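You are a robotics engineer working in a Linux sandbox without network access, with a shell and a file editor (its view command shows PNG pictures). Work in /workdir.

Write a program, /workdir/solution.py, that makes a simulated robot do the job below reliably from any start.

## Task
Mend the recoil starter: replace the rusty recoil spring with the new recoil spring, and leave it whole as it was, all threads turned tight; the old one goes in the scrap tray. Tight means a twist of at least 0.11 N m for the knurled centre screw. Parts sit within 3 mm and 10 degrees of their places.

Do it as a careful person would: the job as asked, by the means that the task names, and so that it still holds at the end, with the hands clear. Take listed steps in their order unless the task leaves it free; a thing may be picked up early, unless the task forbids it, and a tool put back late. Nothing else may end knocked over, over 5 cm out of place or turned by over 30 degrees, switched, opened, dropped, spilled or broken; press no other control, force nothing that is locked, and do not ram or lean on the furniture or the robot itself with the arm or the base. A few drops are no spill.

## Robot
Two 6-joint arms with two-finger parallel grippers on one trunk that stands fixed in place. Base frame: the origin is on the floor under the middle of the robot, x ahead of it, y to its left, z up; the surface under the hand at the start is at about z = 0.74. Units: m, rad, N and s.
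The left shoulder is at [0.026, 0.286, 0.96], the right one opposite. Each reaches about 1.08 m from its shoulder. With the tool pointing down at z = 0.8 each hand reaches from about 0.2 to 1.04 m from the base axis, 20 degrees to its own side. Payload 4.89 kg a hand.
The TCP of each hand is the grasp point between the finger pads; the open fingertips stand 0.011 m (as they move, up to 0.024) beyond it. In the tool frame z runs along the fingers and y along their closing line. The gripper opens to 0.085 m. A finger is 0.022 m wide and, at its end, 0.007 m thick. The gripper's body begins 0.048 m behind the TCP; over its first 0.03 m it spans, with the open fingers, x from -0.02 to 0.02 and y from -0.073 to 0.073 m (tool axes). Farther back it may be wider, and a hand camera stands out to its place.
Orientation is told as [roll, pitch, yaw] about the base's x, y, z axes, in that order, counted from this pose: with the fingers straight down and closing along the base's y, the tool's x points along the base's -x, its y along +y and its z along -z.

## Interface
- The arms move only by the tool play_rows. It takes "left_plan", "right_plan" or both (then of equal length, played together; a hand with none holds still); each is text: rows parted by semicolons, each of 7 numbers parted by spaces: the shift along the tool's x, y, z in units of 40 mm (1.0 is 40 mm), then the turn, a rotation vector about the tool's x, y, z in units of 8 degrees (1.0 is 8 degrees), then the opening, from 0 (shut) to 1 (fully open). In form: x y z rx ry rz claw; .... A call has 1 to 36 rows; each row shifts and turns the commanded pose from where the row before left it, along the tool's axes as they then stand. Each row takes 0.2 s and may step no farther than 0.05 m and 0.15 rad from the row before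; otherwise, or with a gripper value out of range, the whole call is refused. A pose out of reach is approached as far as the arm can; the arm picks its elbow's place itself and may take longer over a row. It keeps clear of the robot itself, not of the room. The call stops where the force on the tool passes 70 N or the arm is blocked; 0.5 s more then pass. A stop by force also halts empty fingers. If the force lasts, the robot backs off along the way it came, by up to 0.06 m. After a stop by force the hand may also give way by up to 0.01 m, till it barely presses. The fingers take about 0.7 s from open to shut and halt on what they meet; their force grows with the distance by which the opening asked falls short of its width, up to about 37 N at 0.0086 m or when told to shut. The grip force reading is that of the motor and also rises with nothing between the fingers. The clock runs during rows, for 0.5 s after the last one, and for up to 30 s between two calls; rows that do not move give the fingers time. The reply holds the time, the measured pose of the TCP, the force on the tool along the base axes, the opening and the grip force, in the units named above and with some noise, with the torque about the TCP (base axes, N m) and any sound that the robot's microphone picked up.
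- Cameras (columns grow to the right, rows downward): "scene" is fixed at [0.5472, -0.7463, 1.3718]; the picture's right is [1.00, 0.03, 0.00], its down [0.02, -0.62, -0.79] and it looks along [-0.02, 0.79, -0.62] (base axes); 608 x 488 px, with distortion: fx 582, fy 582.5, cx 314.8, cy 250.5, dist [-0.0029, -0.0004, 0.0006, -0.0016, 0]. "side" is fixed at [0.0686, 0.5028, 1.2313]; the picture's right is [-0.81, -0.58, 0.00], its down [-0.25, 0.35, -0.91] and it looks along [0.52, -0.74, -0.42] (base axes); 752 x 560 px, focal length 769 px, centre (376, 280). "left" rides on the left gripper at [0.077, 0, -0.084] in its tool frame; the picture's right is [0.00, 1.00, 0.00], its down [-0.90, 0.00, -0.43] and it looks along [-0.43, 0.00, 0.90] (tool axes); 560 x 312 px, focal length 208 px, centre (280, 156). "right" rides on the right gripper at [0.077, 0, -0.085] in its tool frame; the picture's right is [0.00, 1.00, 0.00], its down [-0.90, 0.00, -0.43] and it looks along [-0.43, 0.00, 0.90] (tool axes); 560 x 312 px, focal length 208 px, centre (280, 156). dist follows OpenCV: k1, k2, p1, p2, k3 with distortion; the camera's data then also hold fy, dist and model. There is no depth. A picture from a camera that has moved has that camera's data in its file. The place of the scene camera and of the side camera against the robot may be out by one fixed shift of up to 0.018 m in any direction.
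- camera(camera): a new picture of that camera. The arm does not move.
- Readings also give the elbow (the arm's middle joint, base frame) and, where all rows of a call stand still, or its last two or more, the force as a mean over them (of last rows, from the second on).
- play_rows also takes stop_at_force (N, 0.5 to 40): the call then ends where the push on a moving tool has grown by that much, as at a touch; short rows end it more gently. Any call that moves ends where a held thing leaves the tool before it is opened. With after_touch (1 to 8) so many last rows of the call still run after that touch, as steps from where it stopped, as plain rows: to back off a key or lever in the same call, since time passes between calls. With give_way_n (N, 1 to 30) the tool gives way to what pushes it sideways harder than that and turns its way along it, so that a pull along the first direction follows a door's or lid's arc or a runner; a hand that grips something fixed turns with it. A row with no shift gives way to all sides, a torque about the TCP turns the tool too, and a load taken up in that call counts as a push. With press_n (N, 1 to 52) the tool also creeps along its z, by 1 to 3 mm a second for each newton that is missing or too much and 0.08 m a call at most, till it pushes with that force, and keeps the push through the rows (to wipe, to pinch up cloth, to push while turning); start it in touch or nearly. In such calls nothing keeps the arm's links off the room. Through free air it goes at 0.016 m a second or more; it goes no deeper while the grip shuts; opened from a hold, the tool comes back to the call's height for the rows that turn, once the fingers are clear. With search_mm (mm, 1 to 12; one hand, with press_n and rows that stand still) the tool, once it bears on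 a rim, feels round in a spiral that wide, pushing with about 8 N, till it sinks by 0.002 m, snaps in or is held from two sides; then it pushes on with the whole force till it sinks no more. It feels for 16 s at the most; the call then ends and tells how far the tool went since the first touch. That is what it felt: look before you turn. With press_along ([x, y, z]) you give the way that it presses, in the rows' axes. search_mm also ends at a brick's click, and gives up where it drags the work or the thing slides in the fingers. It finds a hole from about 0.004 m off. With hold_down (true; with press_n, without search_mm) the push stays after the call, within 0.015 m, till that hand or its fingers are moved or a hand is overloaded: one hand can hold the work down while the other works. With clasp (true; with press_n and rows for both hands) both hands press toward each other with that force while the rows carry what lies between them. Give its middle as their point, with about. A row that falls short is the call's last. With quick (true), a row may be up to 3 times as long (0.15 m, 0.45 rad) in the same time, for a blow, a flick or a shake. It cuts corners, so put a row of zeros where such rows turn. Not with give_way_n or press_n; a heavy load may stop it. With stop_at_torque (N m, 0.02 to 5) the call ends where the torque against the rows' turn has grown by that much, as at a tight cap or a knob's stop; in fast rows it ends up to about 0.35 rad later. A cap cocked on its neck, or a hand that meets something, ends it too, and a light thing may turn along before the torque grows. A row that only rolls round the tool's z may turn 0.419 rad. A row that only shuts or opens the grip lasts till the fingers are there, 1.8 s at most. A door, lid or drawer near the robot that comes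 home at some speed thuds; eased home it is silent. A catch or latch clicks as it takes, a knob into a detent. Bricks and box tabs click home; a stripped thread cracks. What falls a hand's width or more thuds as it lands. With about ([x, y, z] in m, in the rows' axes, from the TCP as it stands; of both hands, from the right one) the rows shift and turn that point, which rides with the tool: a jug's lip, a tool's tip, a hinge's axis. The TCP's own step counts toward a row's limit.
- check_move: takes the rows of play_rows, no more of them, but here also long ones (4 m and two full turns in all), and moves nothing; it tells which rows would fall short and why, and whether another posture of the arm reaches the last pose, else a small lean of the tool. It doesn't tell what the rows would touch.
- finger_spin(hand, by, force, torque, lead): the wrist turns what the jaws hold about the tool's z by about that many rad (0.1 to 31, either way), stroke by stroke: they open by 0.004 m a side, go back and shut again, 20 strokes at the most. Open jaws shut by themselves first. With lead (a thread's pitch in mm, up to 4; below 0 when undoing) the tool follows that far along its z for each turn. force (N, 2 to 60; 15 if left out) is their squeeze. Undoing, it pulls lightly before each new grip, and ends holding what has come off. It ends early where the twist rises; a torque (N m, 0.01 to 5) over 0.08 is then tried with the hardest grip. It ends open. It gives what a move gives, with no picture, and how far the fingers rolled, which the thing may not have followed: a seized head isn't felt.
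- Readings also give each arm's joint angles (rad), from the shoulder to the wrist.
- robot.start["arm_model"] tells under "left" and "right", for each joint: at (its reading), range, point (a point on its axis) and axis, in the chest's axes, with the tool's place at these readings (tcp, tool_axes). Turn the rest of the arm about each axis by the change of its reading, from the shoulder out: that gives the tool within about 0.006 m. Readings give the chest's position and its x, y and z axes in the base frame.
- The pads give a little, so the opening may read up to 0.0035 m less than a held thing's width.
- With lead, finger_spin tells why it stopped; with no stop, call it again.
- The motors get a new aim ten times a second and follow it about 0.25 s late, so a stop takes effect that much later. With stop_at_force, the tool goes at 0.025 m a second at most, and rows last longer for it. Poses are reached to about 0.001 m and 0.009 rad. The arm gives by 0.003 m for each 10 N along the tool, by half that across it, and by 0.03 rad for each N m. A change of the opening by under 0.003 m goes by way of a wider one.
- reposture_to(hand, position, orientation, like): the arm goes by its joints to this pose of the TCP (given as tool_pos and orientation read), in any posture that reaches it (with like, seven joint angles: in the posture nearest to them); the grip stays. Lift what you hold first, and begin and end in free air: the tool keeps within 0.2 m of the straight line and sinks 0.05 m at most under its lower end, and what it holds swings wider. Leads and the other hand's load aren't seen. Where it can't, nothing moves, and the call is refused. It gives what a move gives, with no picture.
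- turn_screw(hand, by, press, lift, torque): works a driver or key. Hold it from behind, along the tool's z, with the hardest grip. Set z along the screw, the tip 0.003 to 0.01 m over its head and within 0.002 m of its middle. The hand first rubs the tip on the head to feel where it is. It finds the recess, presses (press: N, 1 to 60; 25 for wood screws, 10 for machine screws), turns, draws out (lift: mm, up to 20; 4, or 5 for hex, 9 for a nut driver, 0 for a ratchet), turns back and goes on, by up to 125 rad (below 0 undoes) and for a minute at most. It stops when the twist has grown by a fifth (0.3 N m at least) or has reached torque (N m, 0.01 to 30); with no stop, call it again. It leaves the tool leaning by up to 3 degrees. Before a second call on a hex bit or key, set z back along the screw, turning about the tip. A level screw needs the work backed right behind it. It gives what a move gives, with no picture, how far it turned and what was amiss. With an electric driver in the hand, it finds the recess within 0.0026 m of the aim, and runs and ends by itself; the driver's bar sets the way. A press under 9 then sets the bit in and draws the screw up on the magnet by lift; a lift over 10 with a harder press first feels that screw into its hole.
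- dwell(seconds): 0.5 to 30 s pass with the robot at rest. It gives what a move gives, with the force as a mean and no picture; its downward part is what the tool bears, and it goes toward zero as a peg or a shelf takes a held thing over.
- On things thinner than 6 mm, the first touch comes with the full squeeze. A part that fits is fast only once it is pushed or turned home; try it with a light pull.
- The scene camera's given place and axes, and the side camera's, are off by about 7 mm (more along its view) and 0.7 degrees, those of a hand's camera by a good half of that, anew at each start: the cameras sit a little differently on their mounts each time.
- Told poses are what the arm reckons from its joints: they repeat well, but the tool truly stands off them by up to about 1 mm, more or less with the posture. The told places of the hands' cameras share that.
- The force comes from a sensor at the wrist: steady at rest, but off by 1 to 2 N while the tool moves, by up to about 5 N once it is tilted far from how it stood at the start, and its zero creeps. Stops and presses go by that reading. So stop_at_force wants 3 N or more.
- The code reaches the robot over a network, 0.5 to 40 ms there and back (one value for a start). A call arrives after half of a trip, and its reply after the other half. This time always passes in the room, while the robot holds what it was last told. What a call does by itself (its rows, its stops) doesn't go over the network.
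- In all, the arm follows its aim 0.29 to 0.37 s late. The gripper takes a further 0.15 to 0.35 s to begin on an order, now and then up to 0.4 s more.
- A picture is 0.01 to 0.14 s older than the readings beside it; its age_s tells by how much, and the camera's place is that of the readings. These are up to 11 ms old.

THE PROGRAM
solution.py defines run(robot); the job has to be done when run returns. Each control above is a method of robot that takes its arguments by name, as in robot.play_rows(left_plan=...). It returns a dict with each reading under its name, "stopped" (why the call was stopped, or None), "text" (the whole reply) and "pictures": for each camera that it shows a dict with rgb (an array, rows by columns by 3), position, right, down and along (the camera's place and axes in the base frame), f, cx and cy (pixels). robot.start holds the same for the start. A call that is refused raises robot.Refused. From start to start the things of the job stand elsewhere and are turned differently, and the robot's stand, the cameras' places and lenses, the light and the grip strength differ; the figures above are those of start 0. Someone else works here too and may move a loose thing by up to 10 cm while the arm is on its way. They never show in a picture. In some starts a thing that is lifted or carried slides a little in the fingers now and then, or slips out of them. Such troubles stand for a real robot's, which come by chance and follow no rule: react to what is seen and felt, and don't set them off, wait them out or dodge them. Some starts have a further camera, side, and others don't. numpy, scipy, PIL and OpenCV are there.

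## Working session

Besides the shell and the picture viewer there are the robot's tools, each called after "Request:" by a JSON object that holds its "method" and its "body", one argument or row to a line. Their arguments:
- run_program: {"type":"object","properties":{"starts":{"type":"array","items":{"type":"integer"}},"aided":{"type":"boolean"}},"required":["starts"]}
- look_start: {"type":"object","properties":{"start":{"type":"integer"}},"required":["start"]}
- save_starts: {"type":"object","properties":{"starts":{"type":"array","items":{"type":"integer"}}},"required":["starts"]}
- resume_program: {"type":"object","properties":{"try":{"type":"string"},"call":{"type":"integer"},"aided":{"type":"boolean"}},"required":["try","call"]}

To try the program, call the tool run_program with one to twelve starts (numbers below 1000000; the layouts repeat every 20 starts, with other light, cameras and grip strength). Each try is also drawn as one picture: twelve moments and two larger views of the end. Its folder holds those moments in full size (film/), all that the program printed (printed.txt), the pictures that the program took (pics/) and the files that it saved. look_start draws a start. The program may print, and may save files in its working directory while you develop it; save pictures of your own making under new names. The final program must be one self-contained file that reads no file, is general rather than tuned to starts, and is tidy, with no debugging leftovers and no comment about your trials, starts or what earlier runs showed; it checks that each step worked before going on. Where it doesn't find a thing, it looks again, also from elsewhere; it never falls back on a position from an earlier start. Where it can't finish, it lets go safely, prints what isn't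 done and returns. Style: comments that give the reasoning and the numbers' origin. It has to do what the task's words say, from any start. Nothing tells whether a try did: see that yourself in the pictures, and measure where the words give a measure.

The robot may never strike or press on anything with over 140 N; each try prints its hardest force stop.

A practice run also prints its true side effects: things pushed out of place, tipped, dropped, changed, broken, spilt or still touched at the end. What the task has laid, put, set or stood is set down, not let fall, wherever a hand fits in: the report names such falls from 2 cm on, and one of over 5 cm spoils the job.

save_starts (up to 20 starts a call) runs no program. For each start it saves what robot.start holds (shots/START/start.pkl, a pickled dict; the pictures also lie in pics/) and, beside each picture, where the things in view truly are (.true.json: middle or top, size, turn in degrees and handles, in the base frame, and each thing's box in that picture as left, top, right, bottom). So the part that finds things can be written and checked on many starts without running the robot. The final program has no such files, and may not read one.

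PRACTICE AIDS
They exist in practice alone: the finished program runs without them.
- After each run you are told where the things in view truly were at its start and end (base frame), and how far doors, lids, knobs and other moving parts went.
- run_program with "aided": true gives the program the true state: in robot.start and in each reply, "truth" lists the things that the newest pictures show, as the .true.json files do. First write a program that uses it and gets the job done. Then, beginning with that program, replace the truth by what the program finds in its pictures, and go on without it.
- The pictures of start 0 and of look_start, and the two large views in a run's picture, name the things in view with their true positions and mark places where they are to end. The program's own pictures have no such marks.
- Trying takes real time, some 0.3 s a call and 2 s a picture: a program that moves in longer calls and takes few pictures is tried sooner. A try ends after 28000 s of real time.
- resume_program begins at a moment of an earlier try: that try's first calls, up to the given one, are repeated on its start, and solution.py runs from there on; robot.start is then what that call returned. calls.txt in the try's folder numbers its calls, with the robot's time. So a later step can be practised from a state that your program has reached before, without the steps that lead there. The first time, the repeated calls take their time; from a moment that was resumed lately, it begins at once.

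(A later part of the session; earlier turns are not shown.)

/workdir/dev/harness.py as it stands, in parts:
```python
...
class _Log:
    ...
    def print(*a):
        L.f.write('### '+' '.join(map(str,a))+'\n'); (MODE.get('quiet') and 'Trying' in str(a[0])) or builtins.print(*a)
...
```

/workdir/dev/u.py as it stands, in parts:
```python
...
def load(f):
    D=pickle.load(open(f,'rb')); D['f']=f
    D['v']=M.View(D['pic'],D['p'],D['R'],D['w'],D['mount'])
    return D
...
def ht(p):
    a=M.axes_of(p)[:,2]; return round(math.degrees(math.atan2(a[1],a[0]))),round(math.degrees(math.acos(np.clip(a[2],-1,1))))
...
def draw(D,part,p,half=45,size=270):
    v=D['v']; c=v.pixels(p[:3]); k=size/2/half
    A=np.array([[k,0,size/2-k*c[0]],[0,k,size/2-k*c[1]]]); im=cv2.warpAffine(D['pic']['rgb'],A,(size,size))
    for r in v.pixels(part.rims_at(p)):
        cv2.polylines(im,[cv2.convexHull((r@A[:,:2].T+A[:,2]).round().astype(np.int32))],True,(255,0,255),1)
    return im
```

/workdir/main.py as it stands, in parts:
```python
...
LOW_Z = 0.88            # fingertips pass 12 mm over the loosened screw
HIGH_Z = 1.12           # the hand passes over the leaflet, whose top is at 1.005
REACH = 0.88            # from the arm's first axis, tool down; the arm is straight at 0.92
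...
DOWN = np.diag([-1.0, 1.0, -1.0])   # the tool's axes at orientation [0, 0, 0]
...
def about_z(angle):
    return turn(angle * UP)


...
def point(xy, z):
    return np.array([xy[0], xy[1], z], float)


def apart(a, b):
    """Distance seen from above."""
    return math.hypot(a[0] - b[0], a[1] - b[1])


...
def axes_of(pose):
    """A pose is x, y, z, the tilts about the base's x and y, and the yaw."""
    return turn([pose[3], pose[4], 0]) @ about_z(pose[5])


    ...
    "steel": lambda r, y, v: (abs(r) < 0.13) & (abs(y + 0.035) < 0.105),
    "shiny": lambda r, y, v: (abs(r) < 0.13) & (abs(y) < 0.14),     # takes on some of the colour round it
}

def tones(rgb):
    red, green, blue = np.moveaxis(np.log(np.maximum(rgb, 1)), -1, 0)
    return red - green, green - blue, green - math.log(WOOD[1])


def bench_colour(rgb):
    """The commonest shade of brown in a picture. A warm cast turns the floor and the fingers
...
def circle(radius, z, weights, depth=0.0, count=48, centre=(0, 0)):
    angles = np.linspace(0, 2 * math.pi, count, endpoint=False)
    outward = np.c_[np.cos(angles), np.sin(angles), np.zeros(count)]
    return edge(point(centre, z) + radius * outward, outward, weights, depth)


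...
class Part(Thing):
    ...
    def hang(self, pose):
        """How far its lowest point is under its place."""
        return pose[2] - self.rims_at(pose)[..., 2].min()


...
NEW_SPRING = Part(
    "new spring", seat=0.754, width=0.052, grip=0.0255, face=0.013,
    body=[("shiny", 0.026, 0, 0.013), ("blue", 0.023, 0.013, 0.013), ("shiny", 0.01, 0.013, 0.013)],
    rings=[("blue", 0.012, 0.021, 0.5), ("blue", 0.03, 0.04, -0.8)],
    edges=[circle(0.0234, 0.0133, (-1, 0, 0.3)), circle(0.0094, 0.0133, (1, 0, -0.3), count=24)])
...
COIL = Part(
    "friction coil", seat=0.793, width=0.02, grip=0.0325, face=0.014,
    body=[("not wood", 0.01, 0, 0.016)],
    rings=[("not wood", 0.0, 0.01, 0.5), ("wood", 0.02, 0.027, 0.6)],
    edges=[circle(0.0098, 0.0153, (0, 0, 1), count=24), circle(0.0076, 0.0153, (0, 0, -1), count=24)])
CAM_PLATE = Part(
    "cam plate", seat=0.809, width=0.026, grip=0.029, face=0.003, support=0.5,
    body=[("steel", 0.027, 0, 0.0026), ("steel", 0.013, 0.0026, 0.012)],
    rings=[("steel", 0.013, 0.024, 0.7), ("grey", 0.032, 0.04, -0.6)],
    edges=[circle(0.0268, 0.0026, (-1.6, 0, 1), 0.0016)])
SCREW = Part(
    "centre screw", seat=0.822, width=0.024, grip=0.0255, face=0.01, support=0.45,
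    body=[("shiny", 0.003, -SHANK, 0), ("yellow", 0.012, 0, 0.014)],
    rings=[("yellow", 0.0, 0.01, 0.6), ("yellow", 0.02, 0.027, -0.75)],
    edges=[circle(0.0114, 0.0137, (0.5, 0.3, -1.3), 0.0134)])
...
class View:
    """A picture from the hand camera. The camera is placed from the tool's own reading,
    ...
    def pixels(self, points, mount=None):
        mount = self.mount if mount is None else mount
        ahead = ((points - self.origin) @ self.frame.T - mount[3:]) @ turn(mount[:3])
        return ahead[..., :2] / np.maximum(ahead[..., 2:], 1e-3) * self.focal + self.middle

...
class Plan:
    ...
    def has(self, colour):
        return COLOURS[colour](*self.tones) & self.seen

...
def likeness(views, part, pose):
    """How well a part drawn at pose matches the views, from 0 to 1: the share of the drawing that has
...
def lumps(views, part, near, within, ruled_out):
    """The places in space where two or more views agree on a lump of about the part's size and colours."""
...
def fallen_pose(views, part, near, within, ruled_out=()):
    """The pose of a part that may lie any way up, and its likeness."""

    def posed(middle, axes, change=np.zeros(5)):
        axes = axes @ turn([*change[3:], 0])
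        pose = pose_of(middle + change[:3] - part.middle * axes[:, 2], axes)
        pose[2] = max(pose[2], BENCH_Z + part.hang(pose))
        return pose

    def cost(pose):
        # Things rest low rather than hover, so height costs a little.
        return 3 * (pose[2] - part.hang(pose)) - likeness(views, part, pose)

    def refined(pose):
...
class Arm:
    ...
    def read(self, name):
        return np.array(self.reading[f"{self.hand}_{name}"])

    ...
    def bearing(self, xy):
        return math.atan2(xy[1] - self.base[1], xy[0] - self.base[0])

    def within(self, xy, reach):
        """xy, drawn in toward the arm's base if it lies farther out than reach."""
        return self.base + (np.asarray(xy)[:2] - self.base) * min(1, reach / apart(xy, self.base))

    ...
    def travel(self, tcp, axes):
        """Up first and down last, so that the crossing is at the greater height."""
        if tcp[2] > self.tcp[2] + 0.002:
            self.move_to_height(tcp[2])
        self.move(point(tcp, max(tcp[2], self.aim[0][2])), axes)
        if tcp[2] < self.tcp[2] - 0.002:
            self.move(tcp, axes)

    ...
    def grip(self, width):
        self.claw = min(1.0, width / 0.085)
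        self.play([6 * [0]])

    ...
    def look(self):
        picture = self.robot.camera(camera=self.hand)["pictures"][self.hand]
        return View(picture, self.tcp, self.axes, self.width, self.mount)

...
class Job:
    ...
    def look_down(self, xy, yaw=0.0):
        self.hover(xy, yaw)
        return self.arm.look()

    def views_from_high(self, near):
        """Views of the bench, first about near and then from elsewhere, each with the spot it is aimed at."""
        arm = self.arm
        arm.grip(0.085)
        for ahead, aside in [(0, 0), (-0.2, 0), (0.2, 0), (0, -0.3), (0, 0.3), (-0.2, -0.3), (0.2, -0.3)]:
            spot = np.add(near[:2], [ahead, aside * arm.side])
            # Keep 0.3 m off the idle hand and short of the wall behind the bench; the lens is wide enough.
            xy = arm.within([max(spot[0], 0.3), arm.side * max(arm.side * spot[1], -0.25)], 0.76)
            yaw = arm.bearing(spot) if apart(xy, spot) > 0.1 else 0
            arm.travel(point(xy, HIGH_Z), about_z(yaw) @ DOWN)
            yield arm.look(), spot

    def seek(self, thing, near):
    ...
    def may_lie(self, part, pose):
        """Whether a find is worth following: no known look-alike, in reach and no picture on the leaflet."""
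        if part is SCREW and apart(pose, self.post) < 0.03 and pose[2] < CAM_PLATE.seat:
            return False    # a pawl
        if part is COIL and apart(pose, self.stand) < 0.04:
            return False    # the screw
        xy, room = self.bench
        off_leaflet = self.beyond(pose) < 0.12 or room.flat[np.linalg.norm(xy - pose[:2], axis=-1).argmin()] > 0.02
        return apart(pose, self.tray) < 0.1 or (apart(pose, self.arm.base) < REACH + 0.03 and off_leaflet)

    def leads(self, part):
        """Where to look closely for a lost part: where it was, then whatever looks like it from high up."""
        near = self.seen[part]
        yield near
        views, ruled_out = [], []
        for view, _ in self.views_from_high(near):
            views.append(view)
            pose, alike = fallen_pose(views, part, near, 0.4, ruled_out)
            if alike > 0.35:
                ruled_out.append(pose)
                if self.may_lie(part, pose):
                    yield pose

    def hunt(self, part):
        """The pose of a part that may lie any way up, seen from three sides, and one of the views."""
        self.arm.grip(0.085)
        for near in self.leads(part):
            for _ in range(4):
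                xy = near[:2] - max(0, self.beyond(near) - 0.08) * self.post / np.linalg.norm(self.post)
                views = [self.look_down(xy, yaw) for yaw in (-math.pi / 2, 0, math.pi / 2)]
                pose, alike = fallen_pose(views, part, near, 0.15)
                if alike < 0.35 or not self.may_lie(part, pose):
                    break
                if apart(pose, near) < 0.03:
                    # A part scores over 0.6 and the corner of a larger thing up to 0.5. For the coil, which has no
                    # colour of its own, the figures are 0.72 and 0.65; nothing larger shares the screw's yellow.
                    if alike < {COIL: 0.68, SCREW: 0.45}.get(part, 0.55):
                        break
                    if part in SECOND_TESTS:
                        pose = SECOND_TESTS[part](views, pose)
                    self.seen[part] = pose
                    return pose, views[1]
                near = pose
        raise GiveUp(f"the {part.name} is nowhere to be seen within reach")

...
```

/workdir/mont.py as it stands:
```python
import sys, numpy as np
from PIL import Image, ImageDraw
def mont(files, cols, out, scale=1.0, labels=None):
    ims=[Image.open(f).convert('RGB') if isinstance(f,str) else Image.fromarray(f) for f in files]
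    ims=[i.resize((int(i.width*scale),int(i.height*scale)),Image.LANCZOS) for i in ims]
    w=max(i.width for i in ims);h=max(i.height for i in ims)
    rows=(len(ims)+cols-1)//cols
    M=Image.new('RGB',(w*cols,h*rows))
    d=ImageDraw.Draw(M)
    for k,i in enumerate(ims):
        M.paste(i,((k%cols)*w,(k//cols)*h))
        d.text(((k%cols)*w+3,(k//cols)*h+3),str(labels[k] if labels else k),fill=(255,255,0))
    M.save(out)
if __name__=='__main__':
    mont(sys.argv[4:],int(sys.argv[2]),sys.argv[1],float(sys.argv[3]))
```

```bash
cd /workdir && ls runs/061_start460/pics/*.png | xargs -n1 basename | tr '\n' ' '; cat runs/061_start460/pics/$(ls runs/061_start460/pics | grep json | tail -1) | head -c 600; echo; cat > dev/un.py <<'E'
# views of an unaided try, with the tool pose recovered through an aided try of the same start
from u import *
import json
from PIL import Image
def unaided(run,aided):
    A=pickle.load(open(sorted(glob.glob('/workdir/runs/%s/c*.pkl'%aided))[-1],'rb')); P=A['pic']
    C=np.array([P['right'],P['down'],P['along']]).T
    Rc=A['R'].T@C; pc=A['R'].T@(np.array(P['position'])-A['p'])
    out={}
    for f in sorted(glob.glob('/workdir/runs/%s/pics/*_left.png'%run)):
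        J=json.load(open(f[:-3]+'json')); C=np.array([J['right'],J['down'],J['along']]).T
        R=C@Rc.T; p=np.array(J['position'])-R@pc
        pic=dict(J,rgb=np.array(Image.open(f).convert('RGB')))
        out[int(f.split('/')[-1][:3])]=dict(pic=pic,p=p,R=R,mount=A['mount'],post=A['post'],stand=A['stand'],f=f)
    return out
def view(D,w=0.085):
    D['v']=M.View(D['pic'],D['p'],D['R'],w,D['mount'].copy()); return D['v']
E
cd dev && python3 - <<'E'
from un import *
U=unaided('061_start460','062_start460')
ims=[];lab=[]
for k,D in U.items():
    if k>55:
        v=view(D); im=D['pic']['rgb'].copy(); c=v.pixels(np.array([.385,.016,.752]))
        cv2.circle(im,tuple(int(x) for x in c),14,(0,255,0),1); ims.append(im); lab.append('%d %s'%(k,D['p'].round(2)))
print(len(ims))
mont(ims[-12:],3,'/workdir/m.png',0.8,lab[-12:])
E
```

```text
000_left.png 000_right.png 000_scene.png 000_side.png 008_left.png 012_left.png 015_left.png 019_left.png 022_left.png 025_left.png 028_left.png 033_left.png 036_left.png 040_left.png 067_left.png 070_left.png 074_left.png 076_left.png 081_left.png 083_left.png 085_left.png 090_left.png 092_left.png 094_left.png 096_left.png 098_left.png 101_left.png 103_left.png {"position": [0.5728, -0.0336, 1.2051], "right": [0.7273, 0.6863, -0.0005], "down": [0.6204, -0.657, 0.4282], "along": [0.2935, -0.3117, -0.9037], "f": 207.7, "cx": 280.0, "cy": 156.0, "age_s": 0.037}
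14
```

View /workdir/m.png

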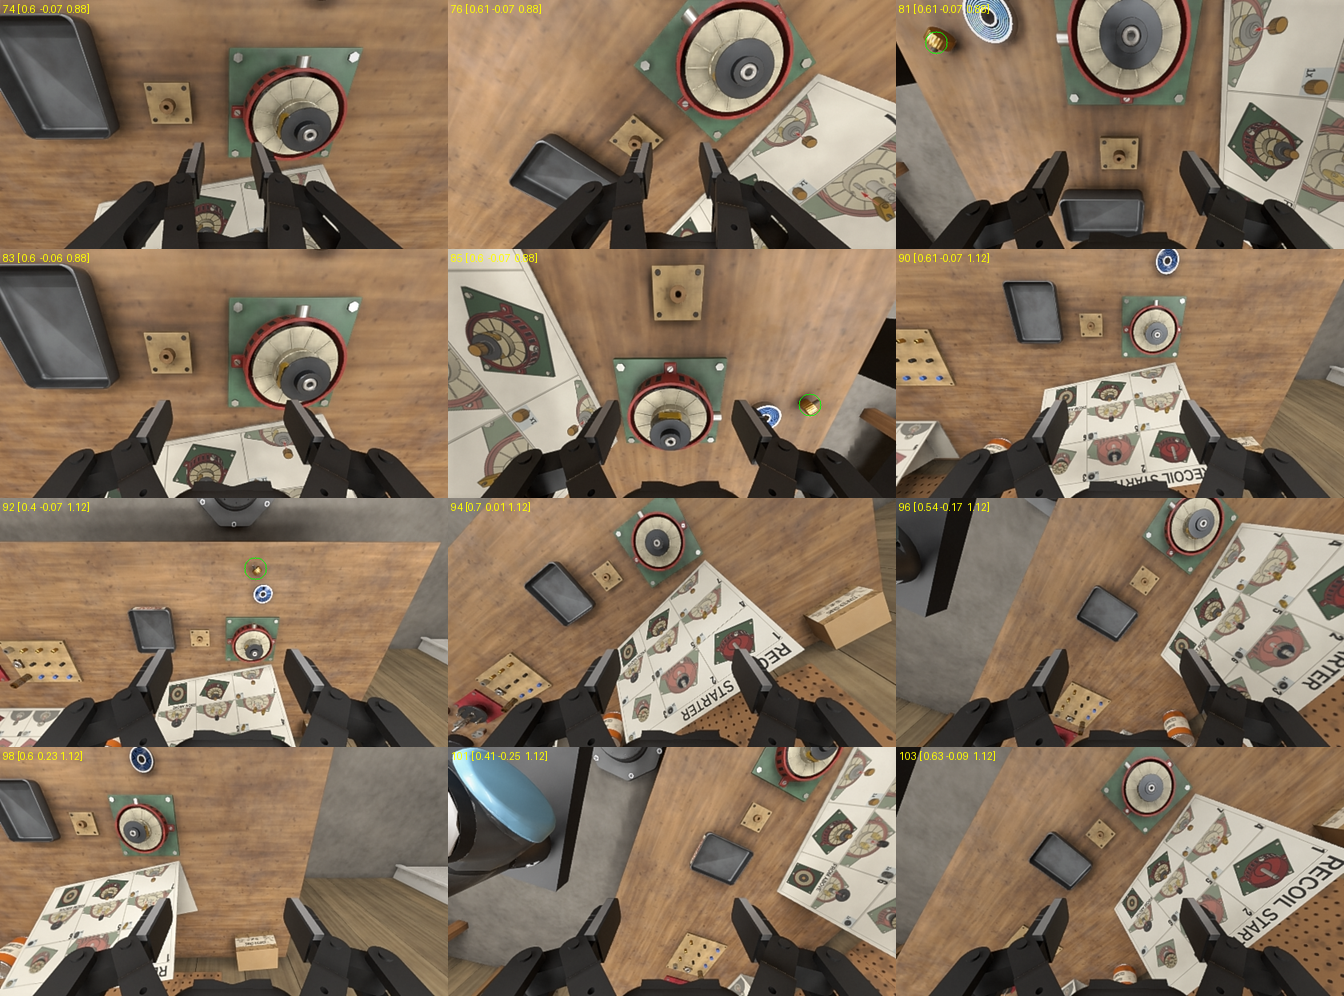

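```bash
cd /workdir/dev && python3 - <<'E'
from un import *
U=unaided('061_start464','062_start464')
print([(k,int(D['p'][2]*1e3)) for k,D in U.items()])
ks=[k for k in U if k>150]
ims=[];lab=[]
for k in ks:
    D=U[k]; v=view(D)
    if abs(D['R'][1,0])<0.3 and D['p'][2]<0.9:
        c=v.pixels(np.r_[D['post'],.77]).astype(int); c=np.clip(c,80,[480,232])
        ims.append(D['pic']['rgb'][c[1]-80:c[1]+80,c[0]-80:c[0]+80]); lab.append(k)
print(lab)
mont(ims[:18],6,'/workdir/m.png',1.3,lab)
E
grep -c . ../runs/061_start464/calls.txt; sed -n '135,150p' ../runs/061_start464/calls.txt | tr '\n' ';'
```

```text
[(0, 1039), (8, 1119), (12, 1119), (15, 879), (19, 870), (22, 870), (25, 880), (28, 880), (33, 1120), (36, 1119), (40, 1119), (90, 822), (94, 879), (99, 873), (112, 803), (116, 880), (118, 880), (121, 841), (131, 814), (136, 879), (141, 814), (148, 857), (153, 909), (157, 879), (160, 800), (173, 880), (175, 880), (180, 880), (182, 880), (186, 880), (188, 880), (190, 880), (192, 880), (195, 880), (197, 880), (201, 1119), (228, 879), (230, 879), (233, 879), (247, 879), (249, 879), (251, 880), (269, 880), (271, 880), (273, 880), (289, 880), (292, 880), (294, 880), (310, 879), (312, 879), (314, 879), (331, 880), (333, 880), (335, 880), (349, 880), (351, 880), (353, 880), (355, 880), (357, 880), (359, 880), (377, 880), (379, 880), (381, 880), (399, 880), (401, 880), (403, 880), (421, 880), (423, 880), (425, 880), (438, 880), (440, 880), (442, 880)]
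[157, 160, 173, 180, 188, 195, 230, 249, 271, 292, 312, 333, 351, 357, 379, 401, 423, 440]
416
135 459.3 s play_rows;136 459.3 s camera;137 460.6 s play_rows;138 464.9 s play_rows;139 464.9 s camera;140 466.8 s play_rows;141 468.0 s play_rows;142 469.3 s play_rows;143 471.1 s play_rows;144 473.1 s play_rows;145 477.9 s play_rows;146 480.4 s play_rows;147 481.9 s play_rows;148 484.0 s play_rows;149 485.2 s play_rows;150 486.5 s play_rows;
```

View /workdir/m.png

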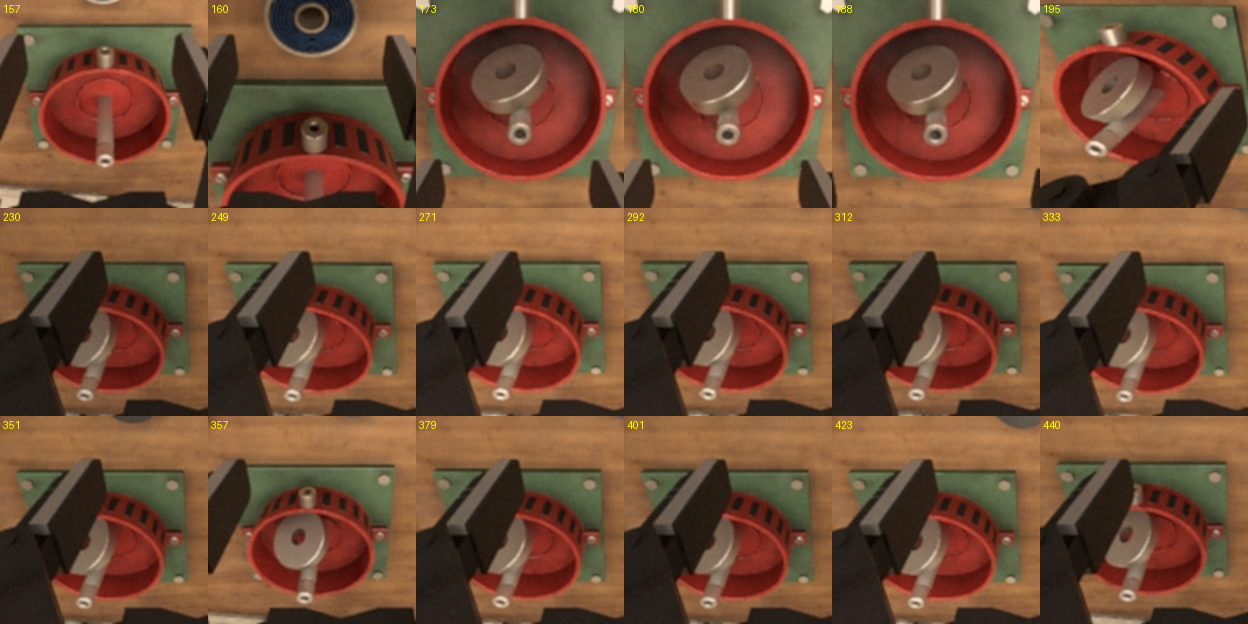

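```bash
cd /workdir/dev && tail -1 ../runs/062_start464/log.txt; python3 - <<'E'
from un import *
U=unaided('061_start464','062_start464')
for k in (173,188,195,230,249,357): print(k,U[k]['p'].round(3))
V=[view(U[k]) for k in (186,188,190)]
near=U[188]['p']
print('lumps',[l.round(3).tolist() for l in M.lumps(V,M.NEW_SPRING,near,0.15,())])
p,a=M.fallen_pose(V,M.NEW_SPRING,near,0.15); print(p[:3].round(3),ht(p),a)
p,a=M.fallen_pose(V,M.NEW_SPRING,near,0.15,[p]); print(p[:3].round(3),ht(p),a)
ims=[draw(U[k],M.NEW_SPRING,p) for k in (186,188,190)]
mont(ims,3,'/workdir/m.png')
E
```

```text
post [0.50922499 0.11988291] stand [ 0.49912426 -0.0449466 ] mount [ 0.0036  0.0088 -0.0051  0.0025  0.0052  0.003 ] spots {'cam plate': [0.434, 0.305], 'rope reel': [0.344, -0.015]}
173 [0.51  0.119 0.88 ]
188 [0.509 0.12  0.881]
195 [0.435 0.296 0.881]
230 [0.339 0.225 0.88 ]
249 [0.338 0.224 0.88 ]
357 [0.345 0.159 0.881]
lumps [[0.659, 0.04, 0.806], [0.441, 0.27, 0.786], [0.659, 0.128, 0.806], [0.621, 0.05, 0.826], [0.659, 0.168, 0.826], [0.659, 0.208, 0.816]]
[0.436 0.297 0.76 ] (-95, 163) 0.8575335476267552
[0.436 0.297 0.76 ] (-83, 164) 0.8575829696204714
```

View /workdir/m.png

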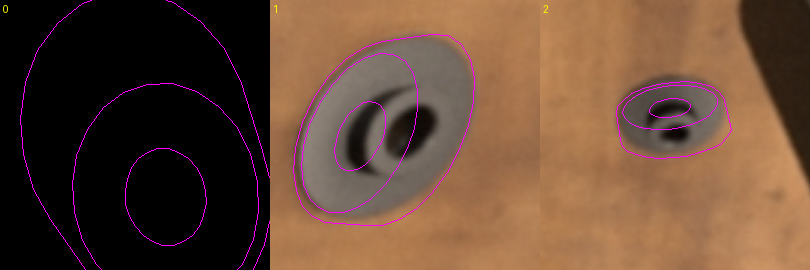

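```bash
cd /workdir/dev && python3 - <<'E'
from un import *
U=unaided('061_start464','062_start464')
ims=[]
for k in (186,188,190):
    v=view(U[k]); c=v.pixels(np.array([.487,.112,.779])).astype(int)
    W=np.s_[c[1]-55:c[1]+55,c[0]-55:c[0]+55]
    r,y,vv=[t[W] for t in M.tones(v.rgb)]
    print(k,'wood',M.bench_colour(U[k]['pic']['rgb'].astype(np.float32)+4).round())
    for dx,dy in ((-14,-8),(0,-14),(10,-14),(-10,6),(14,10),(0,18),(40,10),(-10,40)):
        print('   ',dx,dy,*['%.2f'%t[55+dy-1:55+dy+2,55+dx-1:55+dx+2].mean() for t in (r,y,vv)],end=' |')
    print()
    a=np.clip(v.rgb[W],0,255).astype(np.uint8)
    ims+=[a,np.dstack([v.has['shiny'][W],v.has['wood'][W],v.has['red'][W]]).astype(np.uint8)*255]
mont(ims,6,'/workdir/m.png',2)
E
```

```text
186 wood [169. 120.  80.]
    -14 -8 0.14 0.04 -0.37 |    0 -14 0.12 0.08 -0.10 |    10 -14 0.77 0.09 -1.35 |    -10 6 0.09 0.04 -0.36 |    14 10 0.04 0.04 0.07 |    0 18 0.15 0.04 -0.32 |    40 10 0.67 0.03 -0.67 |    -10 40 0.57 0.06 -0.39 |
188 wood [167. 117.  77.]
    -14 -8 0.14 0.06 -0.30 |    0 -14 0.13 0.06 -0.32 |    10 -14 0.12 0.02 -0.31 |    -10 6 0.13 0.07 -0.23 |    14 10 0.04 0.04 0.15 |    0 18 0.06 0.10 -0.01 |    40 10 0.67 0.03 -0.55 |    -10 40 0.79 0.04 -0.69 |
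190 wood [161. 115.  78.]
    -14 -8 0.17 0.14 -0.09 |    0 -14 0.14 0.08 -0.35 |    10 -14 0.14 0.05 -0.38 |    -10 6 0.07 0.13 0.09 |    14 10 0.16 0.06 -0.32 |    0 18 -0.00 -0.03 0.43 |    40 10 0.72 0.10 -0.83 |    -10 40 0.58 0.03 -0.72 |
```

View /workdir/m.png

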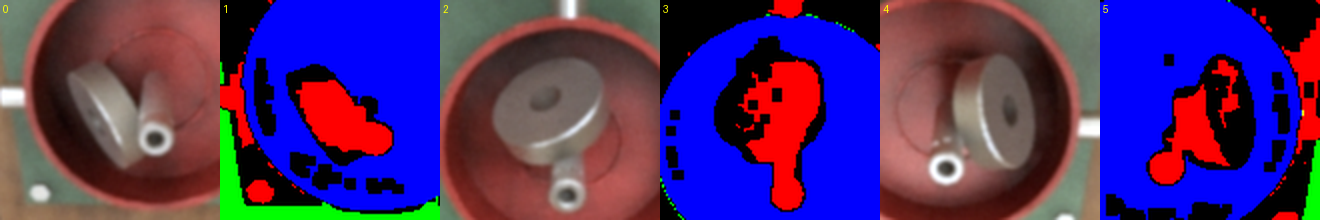

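```bash
cd /workdir && python3 - <<'E'
s=open('main.py').read()
def rep(old,new):
    global s
    assert s.count(old)==1,old
    s=s.replace(old,new)
rep('''    "shiny": lambda r, y, v: (abs(r) < 0.13) & (abs(y) < 0.14),     # takes on some of the colour round it
''','''    "shiny": lambda r, y, v: (r > -0.13) & (r < 0.26) & (abs(y) < 0.15),    # mirrors the red housing or the bench
''')
rep('''    """The pose of a part that may lie any way up, and its likeness."""
''','''    """The pose of a part that may lie any way up, but at none of the places ruled out; and its likeness."""
''')
rep('''        return 3 * (pose[2] - part.hang(pose)) - likeness(views, part, pose)
''','''        barred = any(apart(pose, place) < 0.025 for place in ruled_out)
        return 3 * (pose[2] - part.hang(pose)) - (0 if barred else likeness(views, part, pose))
''')
rep('''    def views_from_high(self, near):
        """Views of the bench, first about near and then from elsewhere, each with the spot it is aimed at."""
        arm = self.arm
        arm.grip(0.085)
        for ahead, aside in [(0, 0), (-0.2, 0), (0.2, 0), (0, -0.3), (0, 0.3), (-0.2, -0.3), (0.2, -0.3)]:
            spot = np.add(near[:2], [ahead, aside * arm.side])
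            # Keep 0.3 m off the idle hand and short of the wall behind the bench; the lens is wide enough.
            xy = arm.within([max(spot[0], 0.3), arm.side * max(arm.side * spot[1], -0.25)], 0.76)
            yaw = arm.bearing(spot) if apart(xy, spot) > 0.1 else 0
            arm.travel(point(xy, HIGH_Z), about_z(yaw) @ DOWN)
            yield arm.look(), spot
''','''    def look_round(self, xy, z):
        """Three views from one place of the hand, with the camera on three sides of it."""
        views = []
        for yaw in (-math.pi / 2, 0, math.pi / 2):
            self.arm.travel(point(self.arm.within(xy, REACH), z), about_z(yaw) @ DOWN)
            views.append(self.arm.look())
        return views

    def vantages(self, near):
        """Spots of the bench, first near and then elsewhere, each with the place from which to look at it."""
        arm = self.arm
        arm.grip(0.085)
        for ahead, aside in [(0, 0), (-0.2, 0), (-0.2, -0.3), (-0.2, 0.3), (0, -0.3), (0, 0.3), (0.2, 0), (0.2, -0.3)]:
            spot = np.add(near[:2], [ahead, aside * arm.side])
            # Keep 0.3 m off the idle hand and short of the wall behind the bench; the lens is wide enough.
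            yield spot, arm.within([max(spot[0], 0.3), arm.side * max(arm.side * spot[1], -0.25)], 0.76)

    def views_from_high(self, near):
        for spot, xy in self.vantages(near):
            yaw = self.arm.bearing(spot) if apart(xy, spot) > 0.1 else 0
            self.arm.travel(point(xy, HIGH_Z), about_z(yaw) @ DOWN)
            yield self.arm.look(), spot
''')
rep('''        """Whether a find is worth following: no known look-alike, in reach and no picture on the leaflet."""
        if part is SCREW and apart(pose, self.post) < 0.03 and pose[2] < CAM_PLATE.seat:
            return False    # a pawl
        if part is COIL and apart(pose, self.stand) < 0.04:
            return False    # the screw
''','''        """Whether a find is worth following: no pawl, in reach and no picture on the leaflet."""
        if part is SCREW and apart(pose, self.post) < 0.03 and pose[2] < CAM_PLATE.seat:
            return False
''')
rep('''    def leads(self, part):
        """Where to look closely for a lost part: where it was, then whatever looks like it from high up."""
        near = self.seen[part]
        yield near
        views, ruled_out = [], []
        for view, _ in self.views_from_high(near):
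            views.append(view)
            pose, alike = fallen_pose(views, part, near, 0.4, ruled_out)
            if alike > 0.35:
                ruled_out.append(pose)
                if self.may_lie(part, pose):
                    yield pose
''','''    def look_alikes(self, part):
        """Where the parts lie that may be taken for this one: the spring's back is a steel disc like the cam plate."""
        return [self.seen[other] for other in {NEW_SPRING: [CAM_PLATE], COIL: [SCREW]}.get(part, [])]

    def leads(self, part):
        """Where to look closely for a lost part: where it was, then whatever looks like it from high up."""
        near, ruled_out = self.seen[part], self.look_alikes(part)
        yield near
        for _, xy in self.vantages(near):
            views = self.look_round(xy, HIGH_Z)
            for _ in range(3):
                pose, alike = fallen_pose(views, part, xy, 0.35, ruled_out)
                if alike < 0.35:
                    break
                ruled_out.append(pose)
                if self.may_lie(part, pose):
                    yield pose
''')
rep('''                views = [self.look_down(xy, yaw) for yaw in (-math.pi / 2, 0, math.pi / 2)]
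                pose, alike = fallen_pose(views, part, near, 0.15)
''','''                views = self.look_round(xy, LOW_Z)
                pose, alike = fallen_pose(views, part, near, 0.15, self.look_alikes(part))
''')
open('main.py','w').write(s)
E
awk 'length>120' main.py; cat dev/t21.py; cd dev; python3 - <<'E'
from un import *
U=unaided('061_start464','062_start464')
V=[view(U[k]) for k in (186,188,190)]
near=U[188]['p']
for ro in ([np.array([.434,.305])],[]):
    p,a=M.fallen_pose(V,M.NEW_SPRING,near,0.15,ro); print(p[:3].round(3),(p[:3]+.0065*M.axes_of(p)[:,2]).round(3),ht(p),a)
    if ro: mont([draw(U[k],M.NEW_SPRING,p) for k in (186,188,190)],3,'/workdir/m.png')
E
```

```text
from u import *
import importlib.util
sp=importlib.util.spec_from_file_location('old','/workdir/dev/main_v5.py'); O=importlib.util.module_from_spec(sp); sp.loader.exec_module(O)
from multiprocessing import Pool
def parts(m): return {p.name:p for p in (m.SCREW,m.CAM_PLATE,m.REEL,m.OLD_SPRING,m.NEW_SPRING,m.COIL)}
def one(f):
    name,near,within,nv,t=pickle.load(open(f,'rb'))
    if within>0.2 or t is None: return None
    n=int(f[-7:-4]); d=f[:f.rindex('/')]
    cs=[c for c in sorted(glob.glob(d+'/c*.pkl')) if int(c[-7:-4])<=n][-3:]
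    Ds=[pickle.load(open(c,'rb')) for c in cs]
    out=[]
    for m in (O,M):
        vs=[m.View(D['pic'],D['p'],D['R'],D['w'],D['mount']) for D in Ds]; part=parts(m)[name]
        p,a=m.fallen_pose(vs,part,near,within)
        if p is None: out.append((0,999,0)); continue
        if m is M and part is M.SCREW: p=M.screw_pose(vs,p)
        out.append((round(a,2),round(float(np.linalg.norm(p[:3]+DZ[name]*m.axes_of(p)[:,2]-t['centre']))*1e3),ht(p)[1]))
    return tag(f),name,t.get('tilt'),out
if __name__=='__main__':
    fs=sorted(glob.glob('/workdir/runs/%s/f*.pkl'%sys.argv[1]))
    R=[r for r in Pool(2).map(one,fs) if r]
    print(len(R))
    for r in R:
        a,b=r[3]
        if abs(a[0]-b[0])>0.04 or abs(a[1]-b[1])>3 or abs(a[2]-b[2])>20: print(r)
[0.437 0.275 0.766] [0.437 0.282 0.767] (90, 81) 0.7966853064714575
[0.436 0.298 0.759] [0.436 0.296 0.752] (-92, 166) 0.8947945584949747
```

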